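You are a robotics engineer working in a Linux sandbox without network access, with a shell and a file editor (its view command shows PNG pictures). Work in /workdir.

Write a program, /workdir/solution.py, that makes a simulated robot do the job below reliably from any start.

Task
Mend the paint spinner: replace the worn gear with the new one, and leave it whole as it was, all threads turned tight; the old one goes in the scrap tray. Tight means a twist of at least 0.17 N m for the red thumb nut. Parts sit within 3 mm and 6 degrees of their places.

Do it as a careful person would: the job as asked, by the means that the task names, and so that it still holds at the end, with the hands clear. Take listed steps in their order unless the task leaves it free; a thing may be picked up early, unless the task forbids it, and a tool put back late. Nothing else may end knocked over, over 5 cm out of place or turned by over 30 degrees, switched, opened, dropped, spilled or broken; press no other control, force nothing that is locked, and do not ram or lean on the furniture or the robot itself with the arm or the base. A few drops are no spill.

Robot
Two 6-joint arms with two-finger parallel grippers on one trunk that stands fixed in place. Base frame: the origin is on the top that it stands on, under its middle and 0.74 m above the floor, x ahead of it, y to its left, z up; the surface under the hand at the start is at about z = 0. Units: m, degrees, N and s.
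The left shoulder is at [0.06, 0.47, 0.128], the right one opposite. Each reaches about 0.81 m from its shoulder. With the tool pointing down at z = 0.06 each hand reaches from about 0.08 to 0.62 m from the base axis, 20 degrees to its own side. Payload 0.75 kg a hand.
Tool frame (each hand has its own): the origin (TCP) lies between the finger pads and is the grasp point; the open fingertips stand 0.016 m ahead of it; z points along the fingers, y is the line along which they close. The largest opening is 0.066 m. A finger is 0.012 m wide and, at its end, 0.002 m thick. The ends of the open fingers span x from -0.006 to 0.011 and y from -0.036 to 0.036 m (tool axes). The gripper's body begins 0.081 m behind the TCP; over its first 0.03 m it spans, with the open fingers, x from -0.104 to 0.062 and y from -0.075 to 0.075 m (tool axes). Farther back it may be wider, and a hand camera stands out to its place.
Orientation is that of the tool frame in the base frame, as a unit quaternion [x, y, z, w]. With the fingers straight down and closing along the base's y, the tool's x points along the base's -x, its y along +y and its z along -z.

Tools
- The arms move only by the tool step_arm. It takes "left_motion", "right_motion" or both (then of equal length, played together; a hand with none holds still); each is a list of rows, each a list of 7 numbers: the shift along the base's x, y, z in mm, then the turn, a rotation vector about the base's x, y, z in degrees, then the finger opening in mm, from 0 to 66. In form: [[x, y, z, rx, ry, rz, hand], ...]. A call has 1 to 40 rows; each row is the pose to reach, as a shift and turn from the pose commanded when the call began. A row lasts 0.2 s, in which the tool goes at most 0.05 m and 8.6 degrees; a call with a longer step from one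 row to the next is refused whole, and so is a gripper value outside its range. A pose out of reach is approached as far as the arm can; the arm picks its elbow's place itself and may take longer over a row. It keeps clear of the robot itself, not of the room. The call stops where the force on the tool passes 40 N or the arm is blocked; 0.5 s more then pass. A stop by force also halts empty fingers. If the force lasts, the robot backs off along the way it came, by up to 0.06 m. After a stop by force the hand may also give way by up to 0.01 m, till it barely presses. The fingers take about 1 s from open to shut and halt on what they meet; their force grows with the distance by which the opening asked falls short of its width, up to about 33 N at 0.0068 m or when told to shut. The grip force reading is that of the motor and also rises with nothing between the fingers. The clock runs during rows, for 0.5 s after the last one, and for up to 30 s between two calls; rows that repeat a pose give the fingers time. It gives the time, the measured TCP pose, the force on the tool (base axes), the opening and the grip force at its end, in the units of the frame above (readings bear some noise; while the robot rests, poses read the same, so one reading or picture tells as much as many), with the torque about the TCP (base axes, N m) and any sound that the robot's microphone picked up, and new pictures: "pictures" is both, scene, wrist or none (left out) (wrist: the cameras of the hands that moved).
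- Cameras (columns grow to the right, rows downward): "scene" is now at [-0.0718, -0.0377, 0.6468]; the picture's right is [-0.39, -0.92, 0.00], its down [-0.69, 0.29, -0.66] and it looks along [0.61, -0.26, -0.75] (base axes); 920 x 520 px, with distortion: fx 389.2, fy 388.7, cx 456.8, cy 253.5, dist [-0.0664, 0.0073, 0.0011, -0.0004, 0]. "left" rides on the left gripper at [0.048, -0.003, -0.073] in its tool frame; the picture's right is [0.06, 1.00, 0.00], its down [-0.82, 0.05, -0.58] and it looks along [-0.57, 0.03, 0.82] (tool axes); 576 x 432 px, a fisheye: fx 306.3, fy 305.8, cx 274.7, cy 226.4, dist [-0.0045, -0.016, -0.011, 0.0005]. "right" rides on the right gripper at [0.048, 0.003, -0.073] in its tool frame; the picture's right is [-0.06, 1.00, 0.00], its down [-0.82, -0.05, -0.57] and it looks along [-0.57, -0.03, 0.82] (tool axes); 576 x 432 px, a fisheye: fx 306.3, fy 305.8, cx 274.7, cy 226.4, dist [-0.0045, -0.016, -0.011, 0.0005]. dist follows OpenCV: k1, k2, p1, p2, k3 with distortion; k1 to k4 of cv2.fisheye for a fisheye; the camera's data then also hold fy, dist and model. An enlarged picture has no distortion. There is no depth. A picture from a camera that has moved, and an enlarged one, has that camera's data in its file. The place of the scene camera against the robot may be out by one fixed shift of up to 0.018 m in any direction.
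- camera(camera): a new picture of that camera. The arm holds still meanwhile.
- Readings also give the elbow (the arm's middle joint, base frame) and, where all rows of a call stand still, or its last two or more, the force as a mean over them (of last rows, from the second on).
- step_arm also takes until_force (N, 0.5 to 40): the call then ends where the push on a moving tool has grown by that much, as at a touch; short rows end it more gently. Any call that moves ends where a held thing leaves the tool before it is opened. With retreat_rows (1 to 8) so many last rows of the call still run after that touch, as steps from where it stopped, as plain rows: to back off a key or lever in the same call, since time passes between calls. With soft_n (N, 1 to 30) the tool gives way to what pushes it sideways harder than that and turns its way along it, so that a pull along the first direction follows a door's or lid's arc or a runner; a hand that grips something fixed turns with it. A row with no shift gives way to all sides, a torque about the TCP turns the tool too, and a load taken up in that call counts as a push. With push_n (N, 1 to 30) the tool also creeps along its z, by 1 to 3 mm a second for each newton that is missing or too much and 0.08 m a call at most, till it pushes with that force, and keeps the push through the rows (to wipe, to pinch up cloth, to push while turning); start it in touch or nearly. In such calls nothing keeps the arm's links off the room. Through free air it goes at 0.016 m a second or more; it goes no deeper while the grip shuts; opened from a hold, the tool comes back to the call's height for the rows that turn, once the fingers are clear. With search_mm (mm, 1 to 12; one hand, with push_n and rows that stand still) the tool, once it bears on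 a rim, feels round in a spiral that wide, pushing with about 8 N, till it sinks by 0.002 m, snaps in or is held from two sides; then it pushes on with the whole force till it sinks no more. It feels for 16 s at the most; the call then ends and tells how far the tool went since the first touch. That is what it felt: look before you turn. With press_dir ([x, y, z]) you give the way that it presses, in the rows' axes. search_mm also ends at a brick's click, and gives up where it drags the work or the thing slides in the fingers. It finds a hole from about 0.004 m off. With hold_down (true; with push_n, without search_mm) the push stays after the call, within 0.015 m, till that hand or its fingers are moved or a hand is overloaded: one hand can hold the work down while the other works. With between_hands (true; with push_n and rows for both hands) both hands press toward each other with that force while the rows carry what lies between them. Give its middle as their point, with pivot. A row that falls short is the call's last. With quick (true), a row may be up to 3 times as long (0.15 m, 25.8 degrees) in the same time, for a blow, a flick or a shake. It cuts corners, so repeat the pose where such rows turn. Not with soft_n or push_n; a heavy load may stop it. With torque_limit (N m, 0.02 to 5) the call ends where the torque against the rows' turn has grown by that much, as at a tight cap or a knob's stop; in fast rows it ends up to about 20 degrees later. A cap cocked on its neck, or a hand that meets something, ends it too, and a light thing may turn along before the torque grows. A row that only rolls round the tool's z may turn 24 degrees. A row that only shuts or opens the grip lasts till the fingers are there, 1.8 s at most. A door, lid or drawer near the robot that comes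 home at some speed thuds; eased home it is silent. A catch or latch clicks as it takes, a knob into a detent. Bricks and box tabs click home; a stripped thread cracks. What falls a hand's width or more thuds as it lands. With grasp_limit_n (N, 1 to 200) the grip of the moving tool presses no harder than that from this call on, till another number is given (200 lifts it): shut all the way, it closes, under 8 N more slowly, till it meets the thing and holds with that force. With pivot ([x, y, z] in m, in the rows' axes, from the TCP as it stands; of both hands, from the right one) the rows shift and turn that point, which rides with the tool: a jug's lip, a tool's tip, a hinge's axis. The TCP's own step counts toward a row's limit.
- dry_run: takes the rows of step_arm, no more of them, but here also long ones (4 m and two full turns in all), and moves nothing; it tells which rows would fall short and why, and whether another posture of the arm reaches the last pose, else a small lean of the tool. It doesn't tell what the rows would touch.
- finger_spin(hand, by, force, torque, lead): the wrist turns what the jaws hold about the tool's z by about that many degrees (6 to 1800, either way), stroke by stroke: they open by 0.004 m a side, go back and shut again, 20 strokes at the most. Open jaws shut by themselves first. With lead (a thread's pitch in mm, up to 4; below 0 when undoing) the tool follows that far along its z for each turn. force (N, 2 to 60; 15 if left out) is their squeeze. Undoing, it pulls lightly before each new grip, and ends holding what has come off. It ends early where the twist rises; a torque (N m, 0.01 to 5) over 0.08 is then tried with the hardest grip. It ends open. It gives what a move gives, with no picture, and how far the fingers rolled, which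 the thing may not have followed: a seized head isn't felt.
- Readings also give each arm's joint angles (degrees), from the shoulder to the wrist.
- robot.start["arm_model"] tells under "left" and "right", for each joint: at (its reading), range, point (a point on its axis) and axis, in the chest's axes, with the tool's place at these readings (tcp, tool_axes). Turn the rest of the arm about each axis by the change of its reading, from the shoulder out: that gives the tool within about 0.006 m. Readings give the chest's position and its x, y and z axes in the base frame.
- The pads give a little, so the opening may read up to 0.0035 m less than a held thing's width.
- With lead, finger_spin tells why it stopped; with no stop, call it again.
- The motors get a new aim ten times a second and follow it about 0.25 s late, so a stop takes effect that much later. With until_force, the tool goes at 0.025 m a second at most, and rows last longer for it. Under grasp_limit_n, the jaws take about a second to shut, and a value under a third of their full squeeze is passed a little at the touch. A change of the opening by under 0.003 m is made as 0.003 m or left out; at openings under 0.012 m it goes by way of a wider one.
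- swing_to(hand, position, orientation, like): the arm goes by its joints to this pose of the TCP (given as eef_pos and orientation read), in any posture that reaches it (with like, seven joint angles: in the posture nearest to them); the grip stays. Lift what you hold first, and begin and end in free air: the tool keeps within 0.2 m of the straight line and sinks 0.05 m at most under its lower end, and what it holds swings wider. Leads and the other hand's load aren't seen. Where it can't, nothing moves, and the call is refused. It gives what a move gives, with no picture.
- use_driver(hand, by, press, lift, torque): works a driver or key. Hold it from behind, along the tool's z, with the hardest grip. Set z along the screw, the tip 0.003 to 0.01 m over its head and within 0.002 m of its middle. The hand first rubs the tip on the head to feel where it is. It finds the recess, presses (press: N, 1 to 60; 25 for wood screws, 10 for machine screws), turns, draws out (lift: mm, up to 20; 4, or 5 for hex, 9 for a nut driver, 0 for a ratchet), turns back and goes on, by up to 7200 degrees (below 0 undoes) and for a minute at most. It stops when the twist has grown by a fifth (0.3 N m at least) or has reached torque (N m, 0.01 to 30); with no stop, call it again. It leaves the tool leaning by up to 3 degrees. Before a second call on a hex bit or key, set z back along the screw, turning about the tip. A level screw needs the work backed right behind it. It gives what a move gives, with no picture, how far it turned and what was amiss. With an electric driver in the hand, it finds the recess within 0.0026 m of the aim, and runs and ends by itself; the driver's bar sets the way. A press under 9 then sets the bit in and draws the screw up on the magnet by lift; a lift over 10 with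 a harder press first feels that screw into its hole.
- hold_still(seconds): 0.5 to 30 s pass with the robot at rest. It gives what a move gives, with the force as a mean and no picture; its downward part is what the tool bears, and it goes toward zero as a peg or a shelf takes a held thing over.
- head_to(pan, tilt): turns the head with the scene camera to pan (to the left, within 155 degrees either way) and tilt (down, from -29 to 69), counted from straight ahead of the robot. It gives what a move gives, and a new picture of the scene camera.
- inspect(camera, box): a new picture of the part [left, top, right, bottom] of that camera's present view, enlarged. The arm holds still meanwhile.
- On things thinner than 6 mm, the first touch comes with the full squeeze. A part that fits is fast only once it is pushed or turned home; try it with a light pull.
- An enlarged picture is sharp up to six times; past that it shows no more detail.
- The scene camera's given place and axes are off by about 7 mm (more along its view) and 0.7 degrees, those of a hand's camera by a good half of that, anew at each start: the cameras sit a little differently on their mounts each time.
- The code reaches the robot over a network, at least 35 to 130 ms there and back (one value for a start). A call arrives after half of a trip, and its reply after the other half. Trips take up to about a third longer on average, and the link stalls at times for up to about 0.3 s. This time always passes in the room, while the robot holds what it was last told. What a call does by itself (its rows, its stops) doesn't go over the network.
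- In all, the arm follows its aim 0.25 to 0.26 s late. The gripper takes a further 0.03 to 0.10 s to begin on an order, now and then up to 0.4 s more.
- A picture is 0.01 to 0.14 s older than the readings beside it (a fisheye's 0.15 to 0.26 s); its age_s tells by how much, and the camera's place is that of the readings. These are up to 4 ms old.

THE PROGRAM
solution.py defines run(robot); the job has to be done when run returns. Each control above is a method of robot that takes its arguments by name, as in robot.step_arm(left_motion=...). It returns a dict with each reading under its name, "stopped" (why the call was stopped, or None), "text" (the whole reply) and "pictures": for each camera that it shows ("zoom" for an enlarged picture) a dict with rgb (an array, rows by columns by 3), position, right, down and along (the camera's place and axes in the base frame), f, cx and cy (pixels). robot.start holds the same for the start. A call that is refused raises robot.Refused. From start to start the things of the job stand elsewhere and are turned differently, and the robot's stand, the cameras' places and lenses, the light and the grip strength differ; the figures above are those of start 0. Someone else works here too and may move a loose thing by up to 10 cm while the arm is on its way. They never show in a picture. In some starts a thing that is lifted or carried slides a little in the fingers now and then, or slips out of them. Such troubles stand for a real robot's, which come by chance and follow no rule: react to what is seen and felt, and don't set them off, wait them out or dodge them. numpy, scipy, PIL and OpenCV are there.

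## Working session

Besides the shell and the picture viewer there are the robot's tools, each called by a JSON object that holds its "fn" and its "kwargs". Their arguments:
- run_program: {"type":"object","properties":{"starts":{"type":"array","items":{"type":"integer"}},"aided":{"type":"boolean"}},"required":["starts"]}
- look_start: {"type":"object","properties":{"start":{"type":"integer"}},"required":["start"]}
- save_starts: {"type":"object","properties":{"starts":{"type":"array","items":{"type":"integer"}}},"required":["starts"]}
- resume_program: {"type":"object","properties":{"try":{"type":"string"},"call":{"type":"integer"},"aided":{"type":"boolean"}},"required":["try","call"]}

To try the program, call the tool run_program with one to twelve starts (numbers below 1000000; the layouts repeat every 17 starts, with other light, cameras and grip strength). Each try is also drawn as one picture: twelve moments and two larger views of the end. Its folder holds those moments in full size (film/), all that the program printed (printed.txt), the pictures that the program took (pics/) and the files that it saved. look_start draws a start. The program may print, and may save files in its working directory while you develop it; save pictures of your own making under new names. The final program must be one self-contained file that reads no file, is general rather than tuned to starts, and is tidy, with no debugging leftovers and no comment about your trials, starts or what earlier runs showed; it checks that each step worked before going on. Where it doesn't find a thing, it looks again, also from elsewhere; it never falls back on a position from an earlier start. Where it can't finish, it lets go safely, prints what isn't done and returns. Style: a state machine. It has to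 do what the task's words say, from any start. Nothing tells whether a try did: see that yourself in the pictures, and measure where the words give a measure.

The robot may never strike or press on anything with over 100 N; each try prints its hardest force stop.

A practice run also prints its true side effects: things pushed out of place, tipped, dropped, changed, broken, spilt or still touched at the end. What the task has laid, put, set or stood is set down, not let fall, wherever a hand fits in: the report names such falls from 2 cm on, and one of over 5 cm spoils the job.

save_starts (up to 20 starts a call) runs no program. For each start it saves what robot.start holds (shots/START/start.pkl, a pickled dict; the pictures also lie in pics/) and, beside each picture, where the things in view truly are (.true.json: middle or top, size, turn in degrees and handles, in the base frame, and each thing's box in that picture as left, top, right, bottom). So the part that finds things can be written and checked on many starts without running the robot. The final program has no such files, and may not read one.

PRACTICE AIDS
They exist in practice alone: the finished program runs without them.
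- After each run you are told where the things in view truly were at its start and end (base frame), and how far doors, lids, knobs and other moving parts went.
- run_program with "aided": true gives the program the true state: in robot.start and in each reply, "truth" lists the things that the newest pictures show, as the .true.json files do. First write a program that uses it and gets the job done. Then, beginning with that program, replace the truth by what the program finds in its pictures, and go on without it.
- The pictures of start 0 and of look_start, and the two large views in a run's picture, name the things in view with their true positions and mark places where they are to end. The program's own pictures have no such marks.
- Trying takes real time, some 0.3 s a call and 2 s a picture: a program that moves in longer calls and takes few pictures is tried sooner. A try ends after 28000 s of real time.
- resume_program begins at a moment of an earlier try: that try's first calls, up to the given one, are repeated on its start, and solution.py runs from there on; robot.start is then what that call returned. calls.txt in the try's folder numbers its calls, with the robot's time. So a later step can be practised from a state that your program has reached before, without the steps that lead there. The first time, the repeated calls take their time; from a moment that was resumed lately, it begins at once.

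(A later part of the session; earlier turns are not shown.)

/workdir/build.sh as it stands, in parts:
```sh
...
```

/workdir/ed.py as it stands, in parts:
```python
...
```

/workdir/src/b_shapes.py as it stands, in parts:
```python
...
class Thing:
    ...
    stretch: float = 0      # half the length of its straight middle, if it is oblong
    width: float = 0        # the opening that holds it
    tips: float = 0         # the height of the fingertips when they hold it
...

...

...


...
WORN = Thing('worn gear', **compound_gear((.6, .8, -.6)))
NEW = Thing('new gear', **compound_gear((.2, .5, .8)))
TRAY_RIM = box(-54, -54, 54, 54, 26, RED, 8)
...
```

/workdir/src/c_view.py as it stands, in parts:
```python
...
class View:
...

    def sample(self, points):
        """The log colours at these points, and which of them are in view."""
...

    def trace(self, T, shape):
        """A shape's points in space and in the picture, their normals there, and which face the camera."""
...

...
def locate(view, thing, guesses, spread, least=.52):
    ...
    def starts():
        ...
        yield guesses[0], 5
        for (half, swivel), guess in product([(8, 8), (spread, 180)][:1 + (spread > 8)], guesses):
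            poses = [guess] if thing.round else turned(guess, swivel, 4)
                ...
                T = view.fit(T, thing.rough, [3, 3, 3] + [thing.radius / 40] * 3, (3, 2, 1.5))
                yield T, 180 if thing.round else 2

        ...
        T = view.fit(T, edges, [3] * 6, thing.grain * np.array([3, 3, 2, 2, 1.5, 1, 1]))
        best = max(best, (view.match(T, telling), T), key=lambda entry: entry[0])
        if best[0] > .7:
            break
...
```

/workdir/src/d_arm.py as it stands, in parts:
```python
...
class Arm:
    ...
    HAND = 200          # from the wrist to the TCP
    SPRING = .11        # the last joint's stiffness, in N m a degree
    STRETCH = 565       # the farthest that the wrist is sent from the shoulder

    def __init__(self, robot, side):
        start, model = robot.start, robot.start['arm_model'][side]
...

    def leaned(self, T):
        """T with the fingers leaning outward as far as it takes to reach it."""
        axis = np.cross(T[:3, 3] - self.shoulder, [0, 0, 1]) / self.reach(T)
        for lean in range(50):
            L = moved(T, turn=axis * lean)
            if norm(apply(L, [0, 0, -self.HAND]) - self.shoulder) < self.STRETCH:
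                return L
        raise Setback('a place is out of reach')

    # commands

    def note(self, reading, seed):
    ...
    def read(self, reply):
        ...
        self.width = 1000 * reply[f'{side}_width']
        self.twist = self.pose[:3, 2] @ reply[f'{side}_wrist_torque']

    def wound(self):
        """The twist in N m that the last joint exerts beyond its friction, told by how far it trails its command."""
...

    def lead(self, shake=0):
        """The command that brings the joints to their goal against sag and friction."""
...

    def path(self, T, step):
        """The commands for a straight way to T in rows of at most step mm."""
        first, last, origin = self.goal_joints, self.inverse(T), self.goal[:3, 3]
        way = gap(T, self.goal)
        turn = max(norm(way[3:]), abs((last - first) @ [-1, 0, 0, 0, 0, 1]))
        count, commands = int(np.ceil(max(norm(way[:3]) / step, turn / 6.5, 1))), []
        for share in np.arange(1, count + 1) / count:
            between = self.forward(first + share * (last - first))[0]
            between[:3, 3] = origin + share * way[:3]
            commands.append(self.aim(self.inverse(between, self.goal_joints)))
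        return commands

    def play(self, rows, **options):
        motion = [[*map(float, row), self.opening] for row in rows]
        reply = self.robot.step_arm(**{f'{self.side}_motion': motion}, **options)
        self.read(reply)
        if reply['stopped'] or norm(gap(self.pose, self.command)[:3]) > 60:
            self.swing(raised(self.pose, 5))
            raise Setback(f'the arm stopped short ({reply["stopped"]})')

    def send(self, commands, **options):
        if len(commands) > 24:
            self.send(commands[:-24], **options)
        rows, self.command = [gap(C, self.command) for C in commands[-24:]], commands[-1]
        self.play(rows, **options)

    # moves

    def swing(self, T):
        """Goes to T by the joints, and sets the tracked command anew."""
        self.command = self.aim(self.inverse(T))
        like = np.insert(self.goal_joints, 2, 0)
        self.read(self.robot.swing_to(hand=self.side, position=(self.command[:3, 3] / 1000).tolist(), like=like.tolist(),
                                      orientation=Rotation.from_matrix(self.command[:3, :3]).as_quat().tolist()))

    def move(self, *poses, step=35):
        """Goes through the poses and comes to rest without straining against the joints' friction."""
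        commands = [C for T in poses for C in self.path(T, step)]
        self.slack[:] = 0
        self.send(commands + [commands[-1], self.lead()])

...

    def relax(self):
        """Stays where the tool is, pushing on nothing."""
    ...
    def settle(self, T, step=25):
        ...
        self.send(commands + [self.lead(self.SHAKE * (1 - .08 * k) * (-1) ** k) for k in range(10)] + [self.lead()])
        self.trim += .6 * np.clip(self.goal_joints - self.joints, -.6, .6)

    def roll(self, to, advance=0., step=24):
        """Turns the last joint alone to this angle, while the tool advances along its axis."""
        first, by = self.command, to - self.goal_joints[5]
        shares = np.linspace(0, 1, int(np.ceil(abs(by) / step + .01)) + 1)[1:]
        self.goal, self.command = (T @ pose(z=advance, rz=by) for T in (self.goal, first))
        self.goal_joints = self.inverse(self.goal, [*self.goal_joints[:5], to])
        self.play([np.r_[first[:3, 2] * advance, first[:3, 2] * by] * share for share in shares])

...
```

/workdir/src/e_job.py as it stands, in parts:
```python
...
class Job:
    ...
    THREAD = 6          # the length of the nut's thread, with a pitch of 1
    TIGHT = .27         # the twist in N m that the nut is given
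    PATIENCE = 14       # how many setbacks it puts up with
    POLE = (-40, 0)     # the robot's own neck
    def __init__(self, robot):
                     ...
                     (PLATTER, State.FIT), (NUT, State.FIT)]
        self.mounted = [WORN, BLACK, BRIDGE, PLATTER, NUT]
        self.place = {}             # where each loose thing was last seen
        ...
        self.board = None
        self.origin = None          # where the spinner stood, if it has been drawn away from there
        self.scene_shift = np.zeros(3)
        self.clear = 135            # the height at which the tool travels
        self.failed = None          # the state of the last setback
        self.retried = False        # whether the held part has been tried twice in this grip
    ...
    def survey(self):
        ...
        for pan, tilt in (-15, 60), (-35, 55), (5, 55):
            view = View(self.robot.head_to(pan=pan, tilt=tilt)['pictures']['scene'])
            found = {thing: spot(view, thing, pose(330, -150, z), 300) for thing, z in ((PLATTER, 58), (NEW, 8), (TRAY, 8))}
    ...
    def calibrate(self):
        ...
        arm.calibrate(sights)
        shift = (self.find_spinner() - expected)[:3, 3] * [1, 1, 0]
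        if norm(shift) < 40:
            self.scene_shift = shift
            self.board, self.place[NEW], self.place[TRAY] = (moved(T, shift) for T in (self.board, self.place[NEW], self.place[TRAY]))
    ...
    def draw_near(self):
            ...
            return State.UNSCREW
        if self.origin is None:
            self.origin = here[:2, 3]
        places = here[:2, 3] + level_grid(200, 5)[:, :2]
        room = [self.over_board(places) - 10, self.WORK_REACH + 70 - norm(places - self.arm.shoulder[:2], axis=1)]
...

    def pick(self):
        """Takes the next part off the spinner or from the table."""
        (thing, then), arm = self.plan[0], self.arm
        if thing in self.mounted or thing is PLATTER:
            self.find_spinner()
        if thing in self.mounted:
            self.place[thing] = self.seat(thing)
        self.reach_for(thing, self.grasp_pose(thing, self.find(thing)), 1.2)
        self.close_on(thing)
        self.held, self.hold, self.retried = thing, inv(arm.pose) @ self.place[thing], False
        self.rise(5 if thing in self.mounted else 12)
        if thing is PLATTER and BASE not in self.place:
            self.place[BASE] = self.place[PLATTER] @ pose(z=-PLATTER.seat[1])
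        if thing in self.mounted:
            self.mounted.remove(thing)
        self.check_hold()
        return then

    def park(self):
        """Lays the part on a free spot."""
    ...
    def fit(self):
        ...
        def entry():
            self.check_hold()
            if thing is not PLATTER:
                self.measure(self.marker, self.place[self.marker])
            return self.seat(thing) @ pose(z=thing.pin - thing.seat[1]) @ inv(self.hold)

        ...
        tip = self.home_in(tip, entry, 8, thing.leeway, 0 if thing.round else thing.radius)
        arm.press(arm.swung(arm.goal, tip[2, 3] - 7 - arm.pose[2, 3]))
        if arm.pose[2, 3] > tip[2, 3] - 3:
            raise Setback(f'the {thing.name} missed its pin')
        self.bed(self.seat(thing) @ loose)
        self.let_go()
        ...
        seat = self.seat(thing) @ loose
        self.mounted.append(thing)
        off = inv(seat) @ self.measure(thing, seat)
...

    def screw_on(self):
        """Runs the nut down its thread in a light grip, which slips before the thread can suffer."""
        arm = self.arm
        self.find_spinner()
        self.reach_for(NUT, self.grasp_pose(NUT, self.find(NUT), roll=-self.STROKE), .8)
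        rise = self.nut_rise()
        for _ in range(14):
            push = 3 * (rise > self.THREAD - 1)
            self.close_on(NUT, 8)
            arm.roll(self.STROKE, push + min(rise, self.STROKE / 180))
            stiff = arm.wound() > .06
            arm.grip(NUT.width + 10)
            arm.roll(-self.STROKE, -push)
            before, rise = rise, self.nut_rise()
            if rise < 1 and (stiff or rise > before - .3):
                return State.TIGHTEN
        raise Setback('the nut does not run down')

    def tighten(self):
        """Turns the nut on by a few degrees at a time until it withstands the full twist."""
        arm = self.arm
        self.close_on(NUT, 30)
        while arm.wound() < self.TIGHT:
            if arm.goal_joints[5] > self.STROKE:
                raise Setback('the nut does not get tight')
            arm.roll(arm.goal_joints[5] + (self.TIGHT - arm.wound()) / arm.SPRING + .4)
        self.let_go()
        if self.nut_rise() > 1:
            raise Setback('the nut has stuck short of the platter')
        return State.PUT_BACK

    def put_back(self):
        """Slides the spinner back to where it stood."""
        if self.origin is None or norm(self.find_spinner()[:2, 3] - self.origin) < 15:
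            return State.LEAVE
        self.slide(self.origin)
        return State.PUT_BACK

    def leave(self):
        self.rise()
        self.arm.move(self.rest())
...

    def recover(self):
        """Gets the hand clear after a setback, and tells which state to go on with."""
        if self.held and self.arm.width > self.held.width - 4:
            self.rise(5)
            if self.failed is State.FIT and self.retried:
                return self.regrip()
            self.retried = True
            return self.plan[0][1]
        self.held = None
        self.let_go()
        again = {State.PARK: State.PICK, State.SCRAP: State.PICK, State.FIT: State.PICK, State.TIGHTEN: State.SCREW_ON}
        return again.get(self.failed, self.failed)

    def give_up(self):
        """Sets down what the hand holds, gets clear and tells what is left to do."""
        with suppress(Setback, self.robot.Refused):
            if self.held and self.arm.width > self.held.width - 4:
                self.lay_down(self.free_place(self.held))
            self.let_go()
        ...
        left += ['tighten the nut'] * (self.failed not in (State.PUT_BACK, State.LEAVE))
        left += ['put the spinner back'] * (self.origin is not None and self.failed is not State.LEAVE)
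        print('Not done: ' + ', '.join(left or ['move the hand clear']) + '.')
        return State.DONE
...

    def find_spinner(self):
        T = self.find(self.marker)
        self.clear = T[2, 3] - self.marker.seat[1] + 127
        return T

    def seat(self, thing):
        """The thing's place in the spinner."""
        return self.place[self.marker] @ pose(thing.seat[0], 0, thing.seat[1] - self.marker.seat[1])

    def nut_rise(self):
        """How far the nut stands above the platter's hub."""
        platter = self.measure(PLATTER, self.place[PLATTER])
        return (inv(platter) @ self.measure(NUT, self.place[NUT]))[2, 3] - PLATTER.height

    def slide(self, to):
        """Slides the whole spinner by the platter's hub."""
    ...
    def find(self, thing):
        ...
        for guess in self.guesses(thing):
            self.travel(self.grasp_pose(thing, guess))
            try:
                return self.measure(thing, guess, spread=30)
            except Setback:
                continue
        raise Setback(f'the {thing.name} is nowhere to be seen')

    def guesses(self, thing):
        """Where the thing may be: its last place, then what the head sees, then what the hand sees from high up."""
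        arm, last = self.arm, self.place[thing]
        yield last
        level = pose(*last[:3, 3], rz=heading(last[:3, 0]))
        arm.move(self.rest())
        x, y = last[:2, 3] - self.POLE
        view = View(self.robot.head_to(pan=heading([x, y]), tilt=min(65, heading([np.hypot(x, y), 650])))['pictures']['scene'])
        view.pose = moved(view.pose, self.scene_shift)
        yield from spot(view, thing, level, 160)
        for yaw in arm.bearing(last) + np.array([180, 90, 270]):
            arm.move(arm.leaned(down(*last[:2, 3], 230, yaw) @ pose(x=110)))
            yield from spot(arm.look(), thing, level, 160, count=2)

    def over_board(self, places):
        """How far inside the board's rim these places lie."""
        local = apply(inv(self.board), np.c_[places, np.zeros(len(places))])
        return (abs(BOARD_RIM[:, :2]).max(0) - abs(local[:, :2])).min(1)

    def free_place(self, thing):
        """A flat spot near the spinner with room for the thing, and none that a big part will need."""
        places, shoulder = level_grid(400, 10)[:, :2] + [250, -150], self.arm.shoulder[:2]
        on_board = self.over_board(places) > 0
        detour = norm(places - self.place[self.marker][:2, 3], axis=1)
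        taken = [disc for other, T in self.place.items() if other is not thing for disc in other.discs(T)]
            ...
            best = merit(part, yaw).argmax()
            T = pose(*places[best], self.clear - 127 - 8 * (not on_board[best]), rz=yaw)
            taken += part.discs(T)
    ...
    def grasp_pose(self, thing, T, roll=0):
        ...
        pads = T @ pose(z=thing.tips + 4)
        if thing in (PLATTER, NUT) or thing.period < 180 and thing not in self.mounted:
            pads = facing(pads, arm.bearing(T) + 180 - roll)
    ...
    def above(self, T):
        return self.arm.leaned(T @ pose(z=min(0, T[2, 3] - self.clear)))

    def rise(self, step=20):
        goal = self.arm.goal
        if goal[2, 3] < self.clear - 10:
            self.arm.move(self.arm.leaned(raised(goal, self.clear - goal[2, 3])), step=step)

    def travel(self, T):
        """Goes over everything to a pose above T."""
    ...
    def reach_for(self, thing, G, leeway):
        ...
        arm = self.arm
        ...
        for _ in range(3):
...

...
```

View /workdir/view/s.png

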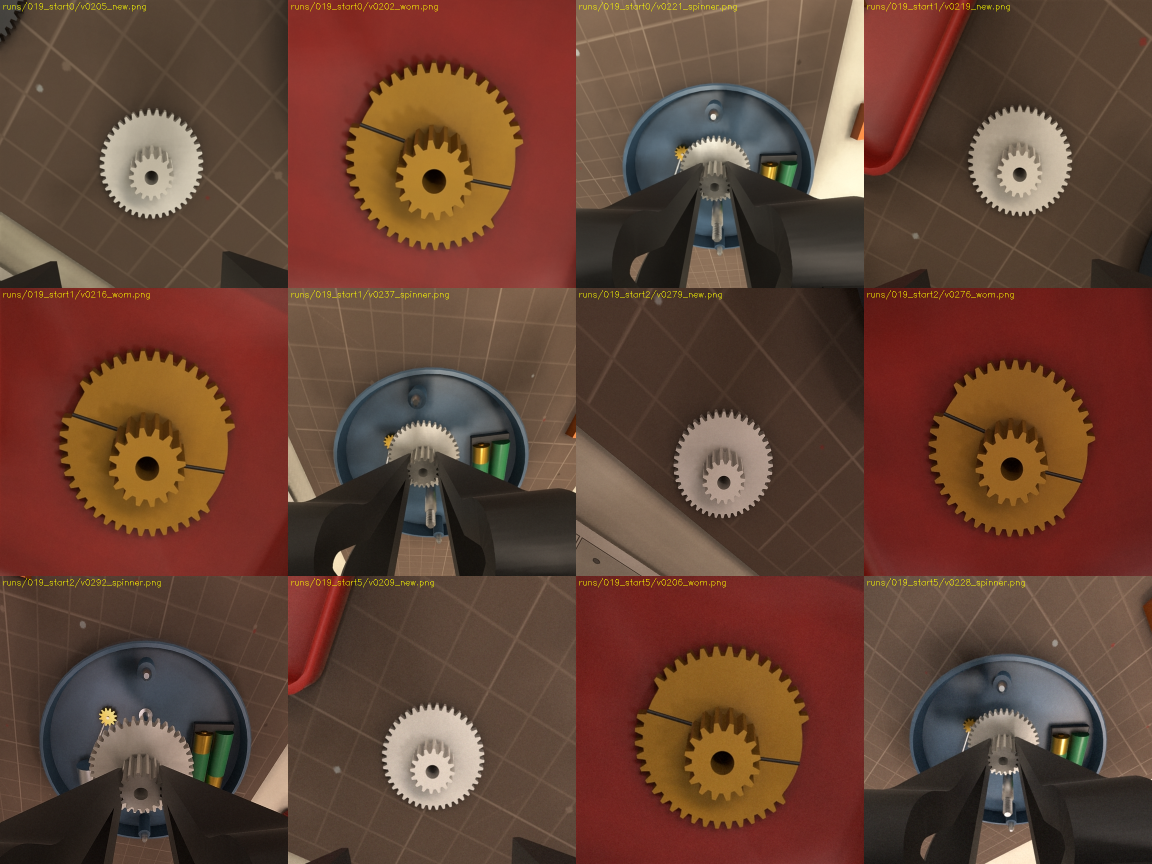

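```bash
cd /workdir; cp -r src src_019; cat > /tmp/e.py <<'EOF'
from ed import *
# vision
sub(V,"product([(8, 8), (spread, 180)][:1 + (spread > 8)], guesses)","product([(8, 15), (spread, 180)][:1 + (spread > 8)], guesses)")
sub(V,"yield T, 180 if thing.round else 2","yield T, swivel if thing.round else 2")
between(V,"    def sample(self, points):","    def trace(",'''    def warmth(self, points):
        """How much redder than blue the picture is at these points."""
        seen, row, col = self.shows(self.project(points))
        return np.median(self.log[row, col][seen] @ WARM) if seen.any() else 0

''')
sub(V,"""        best = max(best, (view.match(T, telling), T), key=lambda entry: entry[0])
""","""        if view.warmth(apply(T, thing.rough[:, :3] * [.7, .7, 1])) < thing.warmest:
            best = max(best, (view.match(T, telling), T), key=lambda entry: entry[0])
""")
sub(S,"    width: float = 0 ","    warmest: float = 9      # how much redder than blue its face may look\n    width: float = 0 ")
sub(S,"NEW = Thing('new gear', **compound_gear((.2, .5, .8)))","NEW = Thing('new gear', **compound_gear((.2, .5, .8)), warmest=.65)")
# arm
sub(A,"""    SPRING = .11        # the last joint's stiffness, in N m a degree
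    STRETCH = 565       # the farthest that the wrist is sent from the shoulder
""","""    STRETCH = 565       # the farthest that the wrist is sent from the shoulder
    FOLD = 195          # the nearest that the wrist is sent to the shoulder's upright axis
""")
between(A,"    def leaned(self, T):","    # commands",'''    def leaned(self, T):
        """T with the fingers leaning outward or inward as far as it takes to reach it."""
        axis = np.cross(T[:3, 3] - self.shoulder, UP) / self.reach(T)
        for lean in sorted(span(50, 1), key=abs):
            L = moved(T, turn=axis * lean)
            wrist = apply(L, [0, 0, -self.HAND]) - self.shoulder
            if norm(wrist) < self.STRETCH and norm(wrist[:2]) > self.FOLD:
                return L
        raise Setback('a place is out of reach')

''')
between(A,"    def wound(self):","    def lead(","")
sub(A,"self.twist = self.pose[:3, 2] @ reply[f'{side}_wrist_torque']","self.twist = -self.pose[:3, 2] @ reply[f'{side}_wrist_torque']")
between(A,"    def path(self, T, step):","    def move(self",'''    def path(self, T, step):
        """The commands for a way to T that curves round the shoulder, in rows of at most step mm."""
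        first, last = self.goal_joints, self.inverse(T)
        start, end = (np.array([self.bearing(P), self.reach(P), P[2, 3]]) for P in (self.goal, T))
        length = norm((end - start) * [np.radians(max(start[1], end[1])), 1, 1])
        turn = max(norm(gap(T, self.goal)[3:]), abs((last - first) @ [-1, 0, 0, 0, 0, 1]))
        count, commands = int(np.ceil(max(length / step, turn / 6.5, 1))), []
        for share in np.arange(1, count + 1) / count:
            bearing, reach, height = start + share * (end - start)
            between = self.forward(first + share * (last - first))[0]
            between[:3, 3] = apply(pose(*self.shoulder[:2], rz=bearing), [reach, 0, height])
            commands.append(self.aim(self.inverse(between, self.goal_joints)))
        return commands

    def call(self, control, **arguments):
        """Runs a control. If that is refused or cut short, the next move sets out from where the arm stands."""
        try:
            reply = control(**arguments)
            self.read(reply)
            trouble = reply['stopped'] or norm(gap(self.pose, self.command)[:3]) > 60 and 'the arm fell short'
        except self.robot.Refused as refusal:
            trouble = f'refused: {refusal}'
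        if trouble:
            self.aim(self.joints)
            self.command = self.forward(self.joints - self.offset)[0]
            raise Setback(trouble)

    def play(self, rows, **options):
        motion = [[*map(float, row), float(self.opening)] for row in rows]
        self.call(self.robot.step_arm, **{f'{self.side}_motion': motion}, **options)

    def send(self, commands, **options):
        if len(commands) > 24:
            self.send(commands[:-24], **options)
        rows, self.command = [gap(C, self.command) for C in commands[-24:]], commands[-1]
        self.play(rows, **options)

    # moves

    def swing(self, T):
        """Goes to T by the joints, which also sets the tracked command anew."""
        self.command = self.aim(self.inverse(T))
        self.call(self.robot.swing_to, hand=self.side, position=(self.command[:3, 3] / 1000).tolist(),
                  orientation=Rotation.from_matrix(self.command[:3, :3]).as_quat().tolist(),
                  like=np.insert(self.goal_joints, 2, 0).tolist())

''')
sub(A,"    def relax(self):",'''    def sink(self, height, step=4):
        """Presses down to this height by the shoulder alone, so that no other joint starts to slip."""
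        self.press(self.swung(self.goal, height - self.goal[2, 3]), step)

    def relax(self):''')
sub(A,"self.trim += .6 * np.clip(self.goal_joints - self.joints, -.6, .6)","self.trim = np.clip(self.trim + .6 * np.clip(self.goal_joints - self.joints, -.6, .6), -2, 2)")
sub(A,"def roll(self, to, advance=0., step=24):","def roll(self, to, advance=0., **options):")
sub(A,"abs(by) / step + .01","abs(by) / 24 + .01")
sub(A,"* share for share in shares])","* share for share in shares], **options)")
sub(Z,"['q7 %.1f wound %.3f tw %.2f' % (arm.joints[5], arm.wound(), arm.twist)]","['q7 %.1f tw %.2f' % (arm.joints[5], arm.twist)]")
# job
sub(J,"    TIGHT = .27         # the twist in N m that the nut is given\n","    TIGHT = .38         # the wrist's twist in N m that tightens the nut, its own friction included\n")
sub(J,"""        self.origin = None          # where the spinner stood, if it has been drawn away from there
""","""        self.origin = None          # where the spinner belongs
""")
sub(J,"""        self.clear = 135            # the height at which the tool travels
""","""        self.level = 8              # the height of the board's top
""")
sub(J,"    PATIENCE = 14 ","    CLEAR = 127         # how high over the board the tool travels\n    PATIENCE = 14 ")
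sub(J,"""        shift = (self.find_spinner() - expected)[:3, 3] * [1, 1, 0]
""","""        platter = self.find(PLATTER)
        self.origin, self.level = platter[:2, 3].copy(), platter[2, 3] - PLATTER.seat[1]
        shift = (platter - expected)[:3, 3] * [1, 1, 0]
""")
sub(J,"""        if self.origin is None:
            self.origin = here[:2, 3]
""","")
between(J,"    def pick(self):","    def park(self):",'''    def pick(self):
        """Takes the next part off the spinner or from the table."""
        (thing, then), arm = self.plan[0], self.arm
        if thing in self.mounted:
            self.find_spinner()
            self.place[thing] = self.seat(thing)
        elif not self.on_spinner(self.place[thing]):
            self.find_spinner()
        self.reach_for(thing, self.grasp_pose(thing, self.find(thing)), 1.2)
        self.close_on(thing)
        self.held, self.hold, self.retried = thing, inv(arm.pose) @ self.place[thing], False
        if thing is self.marker:
            self.place.setdefault(BASE, self.place[PLATTER] @ pose(z=-PLATTER.seat[1]))
        self.mounted.discard(thing)
        self.rise(5 if self.on_spinner(self.place[thing]) else 12)
        self.check_hold()
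        return then

''')
sub(J,"self.mounted = [WORN, BLACK, BRIDGE, PLATTER, NUT]","self.mounted = {WORN, BLACK, BRIDGE, PLATTER, NUT}")
sub(J,"self.mounted.append(thing)","self.mounted.add(thing)")
sub(J,"""        if thing is not PLATTER:
            self.find_spinner()
        self.travel(self.seat""","""        if self.retried and thing is not PLATTER:
            self.find_spinner()
        self.travel(self.seat""")
between(J,"        arm.press(arm.swung(arm.goal, tip[2, 3] - 7","        self.bed(",'''        arm.sink(tip[2, 3] - 7)
        if arm.pose[2, 3] > tip[2, 3] - 4:
            arm.sink(tip[2, 3] - 11)
        self.check_hold()
        part = inv(self.seat(thing)) @ arm.pose @ self.hold
        if part[2, 3] + thing.seat[1] > thing.pin - 2.5 or angle(part[:3, 2], UP) > 8:
            raise Setback(f'the {thing.name} missed its pin')
''')
between(J,"    def screw_on(self):","    def leave(self):",'''    def screw_on(self):
        """Runs the nut down in whole strokes, for as long as none of them can reach the end of the thread."""
        arm = self.arm
        self.reach_for_nut(-self.STROKE)
        for _ in range(9):
            rise = self.nut_rise()
            if rise < 2.2:
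                return State.TIGHTEN
            push = 3 * (rise > self.THREAD - 1)
            self.close_on(NUT, 8)
            arm.roll(self.STROKE, push + self.STROKE / 180, torque_limit=.15)
            arm.grip(NUT.width + 10)
            arm.roll(-self.STROKE, -push)
        raise Setback('the nut does not run down')

    def tighten(self):
        """Turns the nut on by a few degrees at a time until it withstands the full twist."""
        arm = self.arm
        self.reach_for_nut(-self.STROKE)
        for _ in range(4):
            self.close_on(NUT, 28)
            twists = [0, 0, 0]
            while arm.goal_joints[5] < self.STROKE:
                turn = 12 if twists[-1] < .22 else 3
                arm.roll(arm.goal_joints[5] + turn, turn / 360)
                twists.append(arm.twist)
                if min(twists[-2:]) > self.TIGHT or min(twists[-4:]) > .8 * self.TIGHT:
                    self.let_go()
                    if self.nut_rise() > 1.2:
                        raise Setback('the nut has stuck short of the platter')
                    return State.PUT_BACK
            arm.grip(NUT.width + 10)
            arm.roll(-self.STROKE)
        raise Setback('the nut does not get tight')

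    def put_back(self):
        """Slides the spinner back to where it stood."""
        if norm(self.find_spinner()[:2, 3] - self.origin) < 18:
            return State.LEAVE
        self.slide(self.origin)
        return State.PUT_BACK

''')
sub(J,"""        self.find_spinner()
        self.reach_for(NUT, self.grasp_pose(NUT, self.seat(NUT), roll=self.STROKE), .8)
""","""        self.reach_for_nut(self.STROKE)
""")
between(J,"    def recover(self):","    def give_up(self):",'''    def recover(self):
        """Gets the hand clear after a setback, and tells which state to go on with."""
        arm = self.arm
        if self.held and arm.width < self.held.width - 4:
            self.note_loss()
        if self.held:
            self.rise(5)
        else:
            self.let_go()
        arm.swing(arm.goal)
        if not self.held:
            return State.PICK if self.failed in (State.PARK, State.SCRAP, State.FIT) else self.failed
        if self.failed is State.FIT and self.retried:
            return self.regrip()
        self.retried = True
        return self.plan[0][1]

''')
sub(J,"""        left += ['put the spinner back'] * (self.origin is not None and self.failed is not State.LEAVE)
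""","""        if self.origin is not None and norm(self.place[self.marker][:2, 3] - self.origin) > 18:
            left += ['put the spinner back']
""")
between(J,"    def find_spinner(self):","    def seat(self",'''    def find_spinner(self):
        """Measures the spinner. If someone else has moved it, it belongs where they put it."""
        last = self.place[self.marker]
        jump = (self.find(self.marker) - last)[:2, 3]
        if norm(jump) > 30:
            self.origin += jump
        return self.place[self.marker]

    def on_spinner(self, T):
        return norm((T - self.place[self.marker])[:2, 3]) < BASE.radius

''')
sub(J,"    def slide(self, to):",'''    def reach_for_nut(self, roll):
        """Brings the open fingers round the nut on its spindle, with the last joint at this roll."""
        self.find_spinner()
        self.reach_for(NUT, self.grasp_pose(NUT, self.measure(NUT, self.seat(NUT), spread=12), roll), .8)

    def slide(self, to):''')
between(J,"    def guesses(self, thing):","    def over_board(",'''    def guesses(self, thing):
        """Where the thing may be: its last place, then what the head sees, then what the hand sees from high up."""
        arm, last = self.arm, self.place[thing]
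        yield last
        heights = [last[2, 3], self.level][:1 + (last[2, 3] > self.level + 12)]
        middles = [pose(*last[:2, 3], height, rz=heading(last[:3, 0])) for height in heights]
        arm.move(self.rest())
        x, y = last[:2, 3] - self.POLE
        view = self.overview(heading([x, y]), min(65, heading([np.hypot(x, y), 650])))
        for middle in middles:
            yield from spot(view, thing, middle, 200)
        for yaw in arm.bearing(last) + np.array([180, 90, 270]):
            self.rise()
            arm.move(arm.leaned(down(*last[:2, 3], 230, yaw) @ pose(x=90)))
            view = arm.look()
            for middle in middles:
                yield from spot(view, thing, middle, 160, count=2)

    def overview(self, pan, tilt):
        view = View(self.robot.head_to(pan=float(pan), tilt=float(tilt))['pictures']['scene'])
        view.pose = moved(view.pose, self.scene_shift)
        return view

''')
sub(J,"view = View(self.robot.head_to(pan=pan, tilt=tilt)['pictures']['scene'])","view = self.overview(pan, tilt)")
sub(J,"""            self.travel(self.grasp_pose(thing, guess))
            try:
                return self.measure(thing, guess, spread=30)
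            except Setback:
                continue
""","""            if self.arm.reach(guess) < 680:
                self.travel(self.grasp_pose(thing, guess))
                with suppress(Setback):
                    return self.measure(thing, guess, spread=30)
""")
sub(J,"self.clear - 127 - 8 * (not on_board[best])","self.level - 8 * (not on_board[best])")
sub(J,"thing.period < 180 and thing not in self.mounted:","thing.period < 180 and not self.on_spinner(T):")
sub(J,"T[2, 3] - self.clear)","T[2, 3] - self.level - self.CLEAR)")
between(J,"    def rise(self, step=20):","    def travel(",'''    def rise(self, step=20):
        way = self.level + self.CLEAR - self.arm.goal[2, 3]
        if way > 10:
            self.arm.move(self.arm.leaned(raised(self.arm.goal, way)), step=step)

''')
sub(J,"""        if thing not in self.place:
            self.place[thing] = self.seat(thing)
        offset""","        offset")
between(J,"        for _ in range(3):\n            if arm.pose[2, 3] > G","        if arm.pose[2, 3] > G[2, 3] + 3",'''        arm.sink(G[2, 3] + 1, step=6)
        for _ in range(3):
            if G[2, 3] + 1 < arm.pose[2, 3] < arm.goal[2, 3] + 7:
                arm.sink(arm.goal[2, 3] + G[2, 3] - arm.pose[2, 3])
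''')
sub(J,"    def check_hold(self):",'''    def note_loss(self):
        """Notes where the thing that has slipped out will have come down."""
        thing, T = self.held, self.arm.pose @ self.hold
        fallen = pose(*T[:2, 3], self.level, rz=heading(T[:3, 0]))
        self.place[thing], self.held = self.seat(thing) if self.on_spinner(T) else fallen, None

    def check_hold(self):''')
sub(Z,"job.arm.read(SPY.hold_still(seconds=.5))","job.mounted = set(job.mounted); job.__dict__.setdefault('level', job.__dict__.get('clear', 135) - 127)\n        if job.origin is None: job.origin = job.place[job.marker][:2, 3].copy()\n        job.arm.read(SPY.hold_still(seconds=.5))")
EOF
PYTHONPATH=. python3 /tmp/e.py && grep -n 'self.clear' src/*.py; ./build.sh dev '{"resume":"/workdir/runs/019_start5/ck0381.pkl"}'; cat vt.py | head -20; python3 rl.py 'runs/019_start1/v*_spinner.pkl' 'runs/019_start2/v*_new.pkl' -q
```

```text
1230 solution.py
{"resume":"/workdir/runs/019_start5/ck0381.pkl"}
import pickle,json,numpy as np,cv2,time
for f in ('a_head','b_shapes','c_view'): exec(open(f'/workdir/src/{f}.py').read())
np.set_printoptions(precision=2,suppress=True,linewidth=170)
def from_cam(d):
    T=d['T']; p=dict(rgb=d['rgb'],right=T[:3,0],down=T[:3,1],along=T[:3,2],position=T[:3,3]/1000,f=d['fx'],fy=d['fy'],cx=d['cx'],cy=d['cy'])
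    if d['model']!='pinhole': p.update(model=d['model'],dist=d['dist'])
    return View(p)
def load(f):
    f=f.replace('.png','').replace('.json',''); p=json.load(open(f+'.json')); p['rgb']=cv2.imread(f+'.png')[...,::-1].copy(); return View(p)
def draw(v,T,M,k=1.3,col=(0,255,0),im=None):
    if im is None:
        im=v.rgb[...,::-1].copy(); im[v.hidden>0]=im[v.hidden>0]//2+np.uint8([60,0,60])
        im=cv2.resize(im,None,fx=k,fy=k,interpolation=cv2.INTER_CUBIC)
    _,u,n,ok=v.trace(T,M); ok&=v.shows(u)[0]
    for p in u[ok]: cv2.circle(im,tuple(int(x) for x in ((p+.5)*k-.5)*16),16,col,-1,cv2.LINE_AA,4)
    return im
def tile(ims,cols,out='view/s.png',k=1):
    h=max(i.shape[0] for i in ims); w=max(i.shape[1] for i in ims); S=np.zeros((-(-len(ims)//cols)*h,cols*w,3),np.uint8)
    for j,i in enumerate(ims): S[j//cols*h:j//cols*h+i.shape[0],j%cols*w:j%cols*w+i.shape[1]]=i
    cv2.imwrite('/workdir/'+out,cv2.resize(S,None,fx=k,fy=k,interpolation=cv2.INTER_AREA))
019_start1/v0258_spinner.pkl old 0.47 new 0.67 [363.11 -81.25   7.39] tilt [ 0.08 -0.2 ] yaw -79.5 [0.03 0.17 0.28] moved 1.9 2.0s
019_start1/v0297_spinner.pkl old 0.36 new 0.69 [363.24 -81.44   7.27] tilt [ 0.12 -0.19] yaw -79.5 [ 0.26 -0.42  0.13] moved 2.4 2.2s
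spinner 21 [0.65 0.68 0.72 0.8 ] t [1.74 2.43]
new gear 8 [0.89 0.9  0.92 1.  ] t [0.25 0.26]
```

{"fn": "resume_program", "kwargs": {"try": "019_start5", "call": 381}}

```text
start 5: the program ran to its end; ended at 719 s after 125 calls; force stops 0; side effects: none; picture: runs/020_start5/film.png
truly, at the start (base frame, m): paint spinner base middle [0.324, -0.063, 0.049], turned -41.0 degrees; new gear middle [0.406, -0.258, 0.019], turned -73.0 degrees; grey platter middle [0.324, -0.063, 0.068], turned -41.0 degrees; red thumb nut middle [0.324, -0.063, 0.085], turned -41.0 degrees; spinner scrap top [0.353, -0.366, 0.012], turned -90.0 degrees; brown work board middle [0.331, -0.091, 0.004], turned -90.0 degrees; scrap tray middle [0.353, -0.366, 0.021], turned -90.0 degrees; leaflet middle [0.624, -0.039, 0.133], turned -89.0 degrees
truly, at the end (base frame, m): paint spinner base middle [0.324, -0.064, 0.049], turned -42.0 degrees; new gear middle [0.349, -0.087, 0.036], turned 31.0 degrees; grey platter middle [0.324, -0.064, 0.068], turned 48.0 degrees; red thumb nut middle [0.324, -0.064, 0.085], turned 127.0 degrees; worn gear middle [0.353, -0.363, 0.023], turned -163.0 degrees; spinner scrap top [0.353, -0.366, 0.012], turned -90.0 degrees; scrap tray middle [0.353, -0.366, 0.021], turned -90.0 degrees; brown work board middle [0.331, -0.091, 0.004], turned -90.0 degrees
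  0.66 -0.06  0.22  0.47] w 22.4 F [-1.3, -4.3, -0.7] q7 31.4 tw 0.11
[486 696s]     roll [316.3 -60.9  98.2] e [-0.1   0.03  0.59  0.05  0.21  0.07] w 22.4 F [0.8, 0.4, -1.1] q7 43.8 tw 0.12
[487 697s]     roll [316.3 -60.9  98.2] e [-0.1   0.01  0.61 -0.07  0.05  0.47] w 22.4 F [0.1, -0.3, 0.0] q7 55.5 tw 0.12
[488 698s]     roll [316.3 -60.9  98.2] e [-0.1   0.03  0.65  0.05  0.23  0.07] w 22.4 F [-0.5, -0.4, 0.3] q7 67.8 tw 0.10
[489 698s]     roll [316.3 -60.9  98.2] e [-0.1   0.02  0.69 -0.07  0.18  0.22] w 22.4 F [3.9, 3.9, -0.8] q7 79.7 tw 0.10
[490 699s]     roll [316.4 -60.9  98.2] e [-0.    0.02  0.72 -0.04  0.23  0.21] w 22.4 F [3.1, 3.5, -0.1] q7 91.7 tw 0.08
[491 700s]     roll [316.4 -60.9  98.1] e [0.   0.02 0.64 0.05 0.1  0.12] w 22.4 F [3.6, 6.1, 2.3] q7 103.8 tw 0.12
[492 701s]     roll [316.4 -61.   98. ] e [ 0.01 -0.09  0.67  0.02 -0.    0.37] w 22.4 F [2.6, 3.2, -0.4] q7 115.6 tw 0.23
[493 702s]     roll [316.4 -61.1  98.1] e [ 0.01 -0.19  0.68 -0.11  0.05  0.44] w 22.4 F [0.1, -1.0, 0.3] q7 118.5 tw 0.25
[494 702s]     roll [316.4 -61.1  98. ] e [ 0.01 -0.19  0.68 -0.05 -0.02  0.3 ] w 22.4 F [0.0, 0.5, -0.4] q7 121.7 tw 0.29
[495 703s]     roll [316.4 -61.1  98.1] e [ 0.01 -0.19  0.7  -0.18  0.04  0.41] w 22.4 F [5.2, 7.3, 3.4] q7 124.6 tw 0.33
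[496 704s]     roll [316.4 -61.2  98. ] e [ 0.01 -0.29  0.7  -0.12 -0.04  0.45] w 22.4 F [4.4, 7.5, 2.3] q7 127.6 tw 0.34
[497 705s]     roll [316.4 -61.2  98.1] e [ 0.01 -0.29  0.72 -0.09  0.05  0.58] w 22.4 F [2.8, 4.0, 0.9] q7 130.4 tw 0.37
[498 706s]     roll [316.4 -61.2  98.1] e [ 0.01 -0.29  0.72 -0.12  0.04  0.74] w 22.4 F [3.3, 4.8, 1.2] q7 133.3 tw 0.38
[500 707s]     grip [315.7 -62.5  98.4] e [-0.71 -1.29  0.33 -0.27  0.22 -0.25] w 44.2 F [-0.1, 0.8, -2.0] q7 133.5 tw 0.08
[501 709s]     move [315.7 -62.1 135.6] e [-0.66 -0.86  1.57 -0.17  0.16 -0.3 ] w 44.2 F [-4.5, -7.4, -2.8]
[502 709s]   see platter m 1.00 [315.4 -61.8  57.9] tilt [0.2 0.2] yaw -41.0 d [-1.1 -0.7  0.4] 0.1s
[503 709s]   see red nut m 0.95 [315.8 -60.7  78.4] tilt [ 0.1 -0.1] yaw -38.9 d [-0.4 -0.1 -1.5] 0.2s
[503 709s] STATE PUT_BACK  real 2258
[504 714s]     move [317.3 -58.9 135.2] e [ 0.42  0.55  1.16  0.09  0.07 -0.23] w 44.2 F [5.0, 6.7, 0.6]
[505 714s]   see platter m 0.99 [317.  -59.5  57.5] tilt [-0.3 -0.3] yaw -40.9 d [ 1.7  2.3 -0.4] 0.1s
[505 714s] STATE LEAVE  real 2270
[506 719s]     move [ 289.9 -459.7  230.6] e [-0.19  0.18  0.56  0.01  0.43 -0.45] w 44.2 F [1.6, 1.8, 0.1]
The spinner is mended.
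```

```bash
cd /workdir; cut -c1-170 runs/020_start5/printed.txt | awk '/roll/ && /tw/ && tight {printf "%s/%s ", $(NF-2), $NF; next} /STATE TIGHTEN/{tight=1} {print}' | grep -v -E 'settle|move'
```

```text
[382 553s] STATE SCREW_ON  real 1501
[384 556s]   see platter m 0.99 [316.7 -60.4  57.7] tilt [-0.1 -0. ] yaw -40.7 d [0.2 0.3 0.1] 0.1s
[385 556s]   see red nut m 0.96 [316.4 -60.5  84.1] tilt [-0.1  0.1] yaw -40.1 d [-0.3 -0.1  6.4] 0.6s
[389 567s]   see red nut m 0.83 [316.6 -60.4  84.3] tilt [ 0.1 -0. ] yaw -40.1 d [0.2 0.1 0.2] 0.2s
[390 568s]     press [315.1 -61.8 104.2] e [-1.31 -1.35 -0.05 -0.38  0.06  0.08] w 45.4 F [-3.6, -5.3, 0.0]
[392 569s]   see platter m 1.00 [316.4 -60.3  57.5] tilt [ 0.  -0.1] yaw -40.8 d [-0.2  0.1 -0.2] 0.1s
[393 569s]   see red nut m 0.74 [316.5 -60.2  83.8] tilt [ 0.3 -0.2] yaw -40.2 d [-0.1  0.2 -0.4] 0.2s
[394 572s]     grip [314.  -62.5 104.4] e [-1.1  -0.7   0.12 -0.18  0.18 -0.11] w 23.2 F [4.0, 7.0, 1.8] q7 -159.8 tw -0.01
[395 576s]     roll [316.1 -63.1 103.6] e [ 0.99 -1.35  3.3  -0.05  0.13  0.37] w 22.7 F [2.4, 0.9, 2.5] q7 159.4 tw 0.11
[396 577s]     grip [316.3 -62.6 103.6] e [ 1.19 -0.86  3.28  0.09 -0.06 -0.05] w 33.9 F [0.9, -0.3, 0.5] q7 159.9 tw 0.06
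[397 580s]     roll [315.6 -63.2 104.8] e [ 0.49 -1.48  1.41 -0.18  0.18 -1.05] w 33.9 F [0.4, -0.2, -0.4] q7 -159.1 tw -0.09
[398 580s]   see platter m 1.00 [317.  -59.3  57.7] tilt [-0.1 -0.2] yaw -38.4 d [0.6 1.  0.2] 0.1s
[399 580s]   see red nut m 0.70 [316.7 -60.   83.2] tilt [ 0.1 -0.4] yaw -35.6 d [ 0.2  0.2 -0.6] 0.3s
[400 582s]     grip [314.6 -62.1 104.8] e [-0.5  -0.29  1.5  -0.04  0.11 -0.33] w 23.0 F [-0.8, 0.7, -0.1] q7 -159.7 tw -0.10
[401 586s]     roll [316.1 -63.  104.2] e [ 0.99 -1.15  4.78 -0.07 -0.03  0.37] w 22.7 F [1.7, 2.1, 3.7] q7 159.5 tw 0.06
[402 587s]     grip [316.6 -62.1 103.6] e [ 1.5  -0.26  4.15  0.22 -0.24 -0.05] w 33.9 F [2.8, 2.3, 0.4] q7 159.9 tw 0.02
[403 591s]     roll [315.4 -63.4 103.9] e [ 0.29 -1.57  1.4  -0.18  0.18 -1.05] w 33.9 F [0.1, 0.7, -1.1] q7 -159.1 tw -0.08
[404 591s]   see platter m 1.00 [316.6 -60.1  57.6] tilt [-0.  -0.2] yaw -39.0 d [-0.5 -0.8 -0.2] 0.2s
[405 591s]   see red nut m 0.70 [316.2 -60.9  82.2] tilt [ 0.1 -0.1] yaw -30.6 d [-0.5 -0.9 -1. ] 1.0s
[406 593s]     grip [314.2 -62.3 104.7] e [-0.9  -0.49  2.29 -0.04  0.11 -0.18] w 23.2 F [-3.2, -5.7, -0.2] q7 -159.8 tw 0.00
[407 598s]     roll [315.9 -63.5 103.9] e [ 0.79 -1.76  2.38 -0.05  0.13  0.46] w 22.7 F [2.6, 3.6, 1.6] q7 159.3 tw 0.10
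[408 598s]     grip [315.8 -63.5 104. ] e [ 0.69 -1.76  2.48 -0.05  0.13  0.05] w 33.9 F [-0.4, -2.5, -1.1] q7 159.7 tw 0.09
[409 602s]     roll [316.2 -63.8 104.1] e [ 1.09 -2.06  2.58 -0.15  0.07 -0.8 ] w 33.9 F [1.6, 0.2, -0.8] q7 -159.4 tw -0.08
[410 602s]   see platter m 1.00 [316.4 -60.7  57.6] tilt [-0.  -0.1] yaw -40.8 d [-0.2 -0.5 -0. ] 0.2s
[411 602s]   see red nut m 0.78 [316.6 -60.5  81.4] tilt [ 0.3 -0.1] yaw -25.4 d [ 0.4  0.3 -0.8] 0.2s
[412 604s]     grip [314.5 -62.  104.2] e [-0.6  -0.19  2.67 -0.   -0.   -0.22] w 23.0 F [1.0, 1.1, 0.2] q7 -159.7 tw -0.02
[413 608s]     roll [316.2 -63.1 103.6] e [ 1.09 -1.36  2.96  0.02  0.04  0.05] w 22.7 F [0.4, -1.8, -0.2] q7 159.7 tw 0.08
[414 610s]     grip [316.1 -63.  103.6] e [ 0.99 -1.26  2.96  0.02  0.04 -0.21] w 33.9 F [-0.5, 0.1, -0.1] q7 160.0 tw 0.08
[415 613s]     roll [316.  -63.  103.6] e [ 0.89 -1.17  2.96 -0.   -0.   -0.55] w 33.9 F [1.0, 1.0, 0.6] q7 -159.6 tw -0.07
[416 613s]   see platter m 1.00 [316.2 -60.7  57.6] tilt [ 0.  -0.1] yaw -40.1 d [-0.2 -0.1  0. ] 0.1s
[417 613s]   see red nut m 0.74 [316.4 -60.7  80.6] tilt [ 0.3 -0.3] yaw -21.0 d [-0.2 -0.2 -0.9] 0.2s
[418 615s]     grip [315.3 -61.8 103.6] e [ 0.19  0.03  2.96  0.22  0.07 -0.08] w 23.5 F [1.2, 3.0, 2.0] q7 -160.0 tw 0.03
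[419 619s]     roll [316.  -62.6 103.1] e [ 0.9  -0.76  3.34  0.09 -0.05  0.53] w 22.7 F [-0.7, -2.5, 0.1] q7 159.3 tw 0.16
[420 620s]     grip [316.4 -61.8 103. ] e [ 1.3   0.04  3.22  0.32 -0.17 -0.05] w 33.6 F [2.9, 3.1, 1.7] q7 159.9 tw 0.07
[421 624s]     roll [315.6 -62.8 102.7] e [ 0.49 -0.96  2.94  0.11  0.03 -0.44] w 33.6 F [-0.9, -1.2, 0.3] q7 -159.7 tw -0.04
[422 624s]   see platter m 1.00 [316.1 -60.5  57.6] tilt [ 0.1 -0.1] yaw -40.4 d [-0.1  0.2 -0. ] 0.2s
[423 624s]   see red nut m 0.74 [316.4 -60.4  79.7] tilt [ 0.6 -0.3] yaw -25.6 d [-0.   0.3 -0.9] 0.3s
[423 624s] STATE TIGHTEN  real 1824
[427 632s]   see platter m 1.00 [316.4 -61.1  57.5] tilt [-0.   0.1] yaw -40.8 d [ 0.3 -0.6 -0. ] 0.2s
[428 632s]   see red nut m 0.95 [316.2 -61.   79.8] tilt [0.  0.2] yaw -35.2 d [-0.2  0.   2.3] 0.2s
[432 642s]   see red nut m 0.81 [316.2 -60.9  79.8] tilt [0.2 0.1] yaw -35.2 d [-0.   0.1  0. ] 0.3s
[436 652s]   see red nut m 0.80 [316.3 -60.7  79.9] tilt [ 0.3 -0.3] yaw -35.4 d [0.1 0.2 0.1] 0.3s
[437 653s]     press [316.4 -60.9  99. ] e [ 0.13 -0.13 -0.82 -0.1   0.04 -0.03] w 45.6 F [-1.9, -2.7, 2.3]
[439 656s]     grip [316.5 -61.1  98.9] e [ 0.1 -0.2 -0.1  0.  -0.  -0. ] w 22.4 F [2.7, 4.1, 0.1] q7 -160.1 tw -0.06
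-148.6/0.09 -136.1/0.04 -124.6/0.14 -112.8/0.14 -100.7/0.13 -88.7/0.13 -76.4/0.13 -64.8/0.10 -52.7/0.11 -40.8/0.11 -28.9/0.09 -16.6/0.11 -4.9/0.11 7.5/0.11 19.4/0.09 31.3/0.07 43.4/0.10 55.6/0.11 67.6/0.09 79.8/0.09 91.7/0.11 103.4/0.10 115.5/0.10 127.4/0.08 139.8/0.07 151.6/0.10 163.4/0.14 [467 678s]     grip [316.1 -61.7  98.5] e [-0.3  -0.79  0.32 -0.18  0.21  0.23] w 34.2 F [-0.7, -1.9, -1.2] q7 163.6 tw 0.06
-159.2/-0.05 [469 682s]     grip [315.7 -61.4  98.8] e [-0.7  -0.5   0.62 -0.18  0.18 -0.26] w 23.2 F [-1.7, -2.0, 0.3] q7 -159.7 tw -0.03
-148.2/0.11 -136.6/0.12 -123.9/0.07 -112.2/0.08 -100.4/0.07 -88.2/0.10 -76.5/0.10 -64.4/0.09 -52.2/0.12 -40.2/0.09 -28.6/0.13 -16.5/0.15 -4.2/0.12 7.4/0.09 19.4/0.11 31.4/0.11 43.8/0.12 55.5/0.12 67.8/0.10 79.7/0.10 91.7/0.08 103.8/0.12 115.6/0.23 118.5/0.25 121.7/0.29 124.6/0.33 127.6/0.34 130.4/0.37 133.3/0.38 [500 707s]     grip [315.7 -62.5  98.4] e [-0.71 -1.29  0.33 -0.27  0.22 -0.25] w 44.2 F [-0.1, 0.8, -2.0] q7 133.5 tw 0.08
[502 709s]   see platter m 1.00 [315.4 -61.8  57.9] tilt [0.2 0.2] yaw -41.0 d [-1.1 -0.7  0.4] 0.1s
[503 709s]   see red nut m 0.95 [315.8 -60.7  78.4] tilt [ 0.1 -0.1] yaw -38.9 d [-0.4 -0.1 -1.5] 0.2s
[503 709s] STATE PUT_BACK  real 2258
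[505 714s]   see platter m 0.99 [317.  -59.5  57.5] tilt [-0.3 -0.3] yaw -40.9 d [ 1.7  2.3 -0.4] 0.1s
[505 714s] STATE LEAVE  real 2270
The spinner is mended.
```

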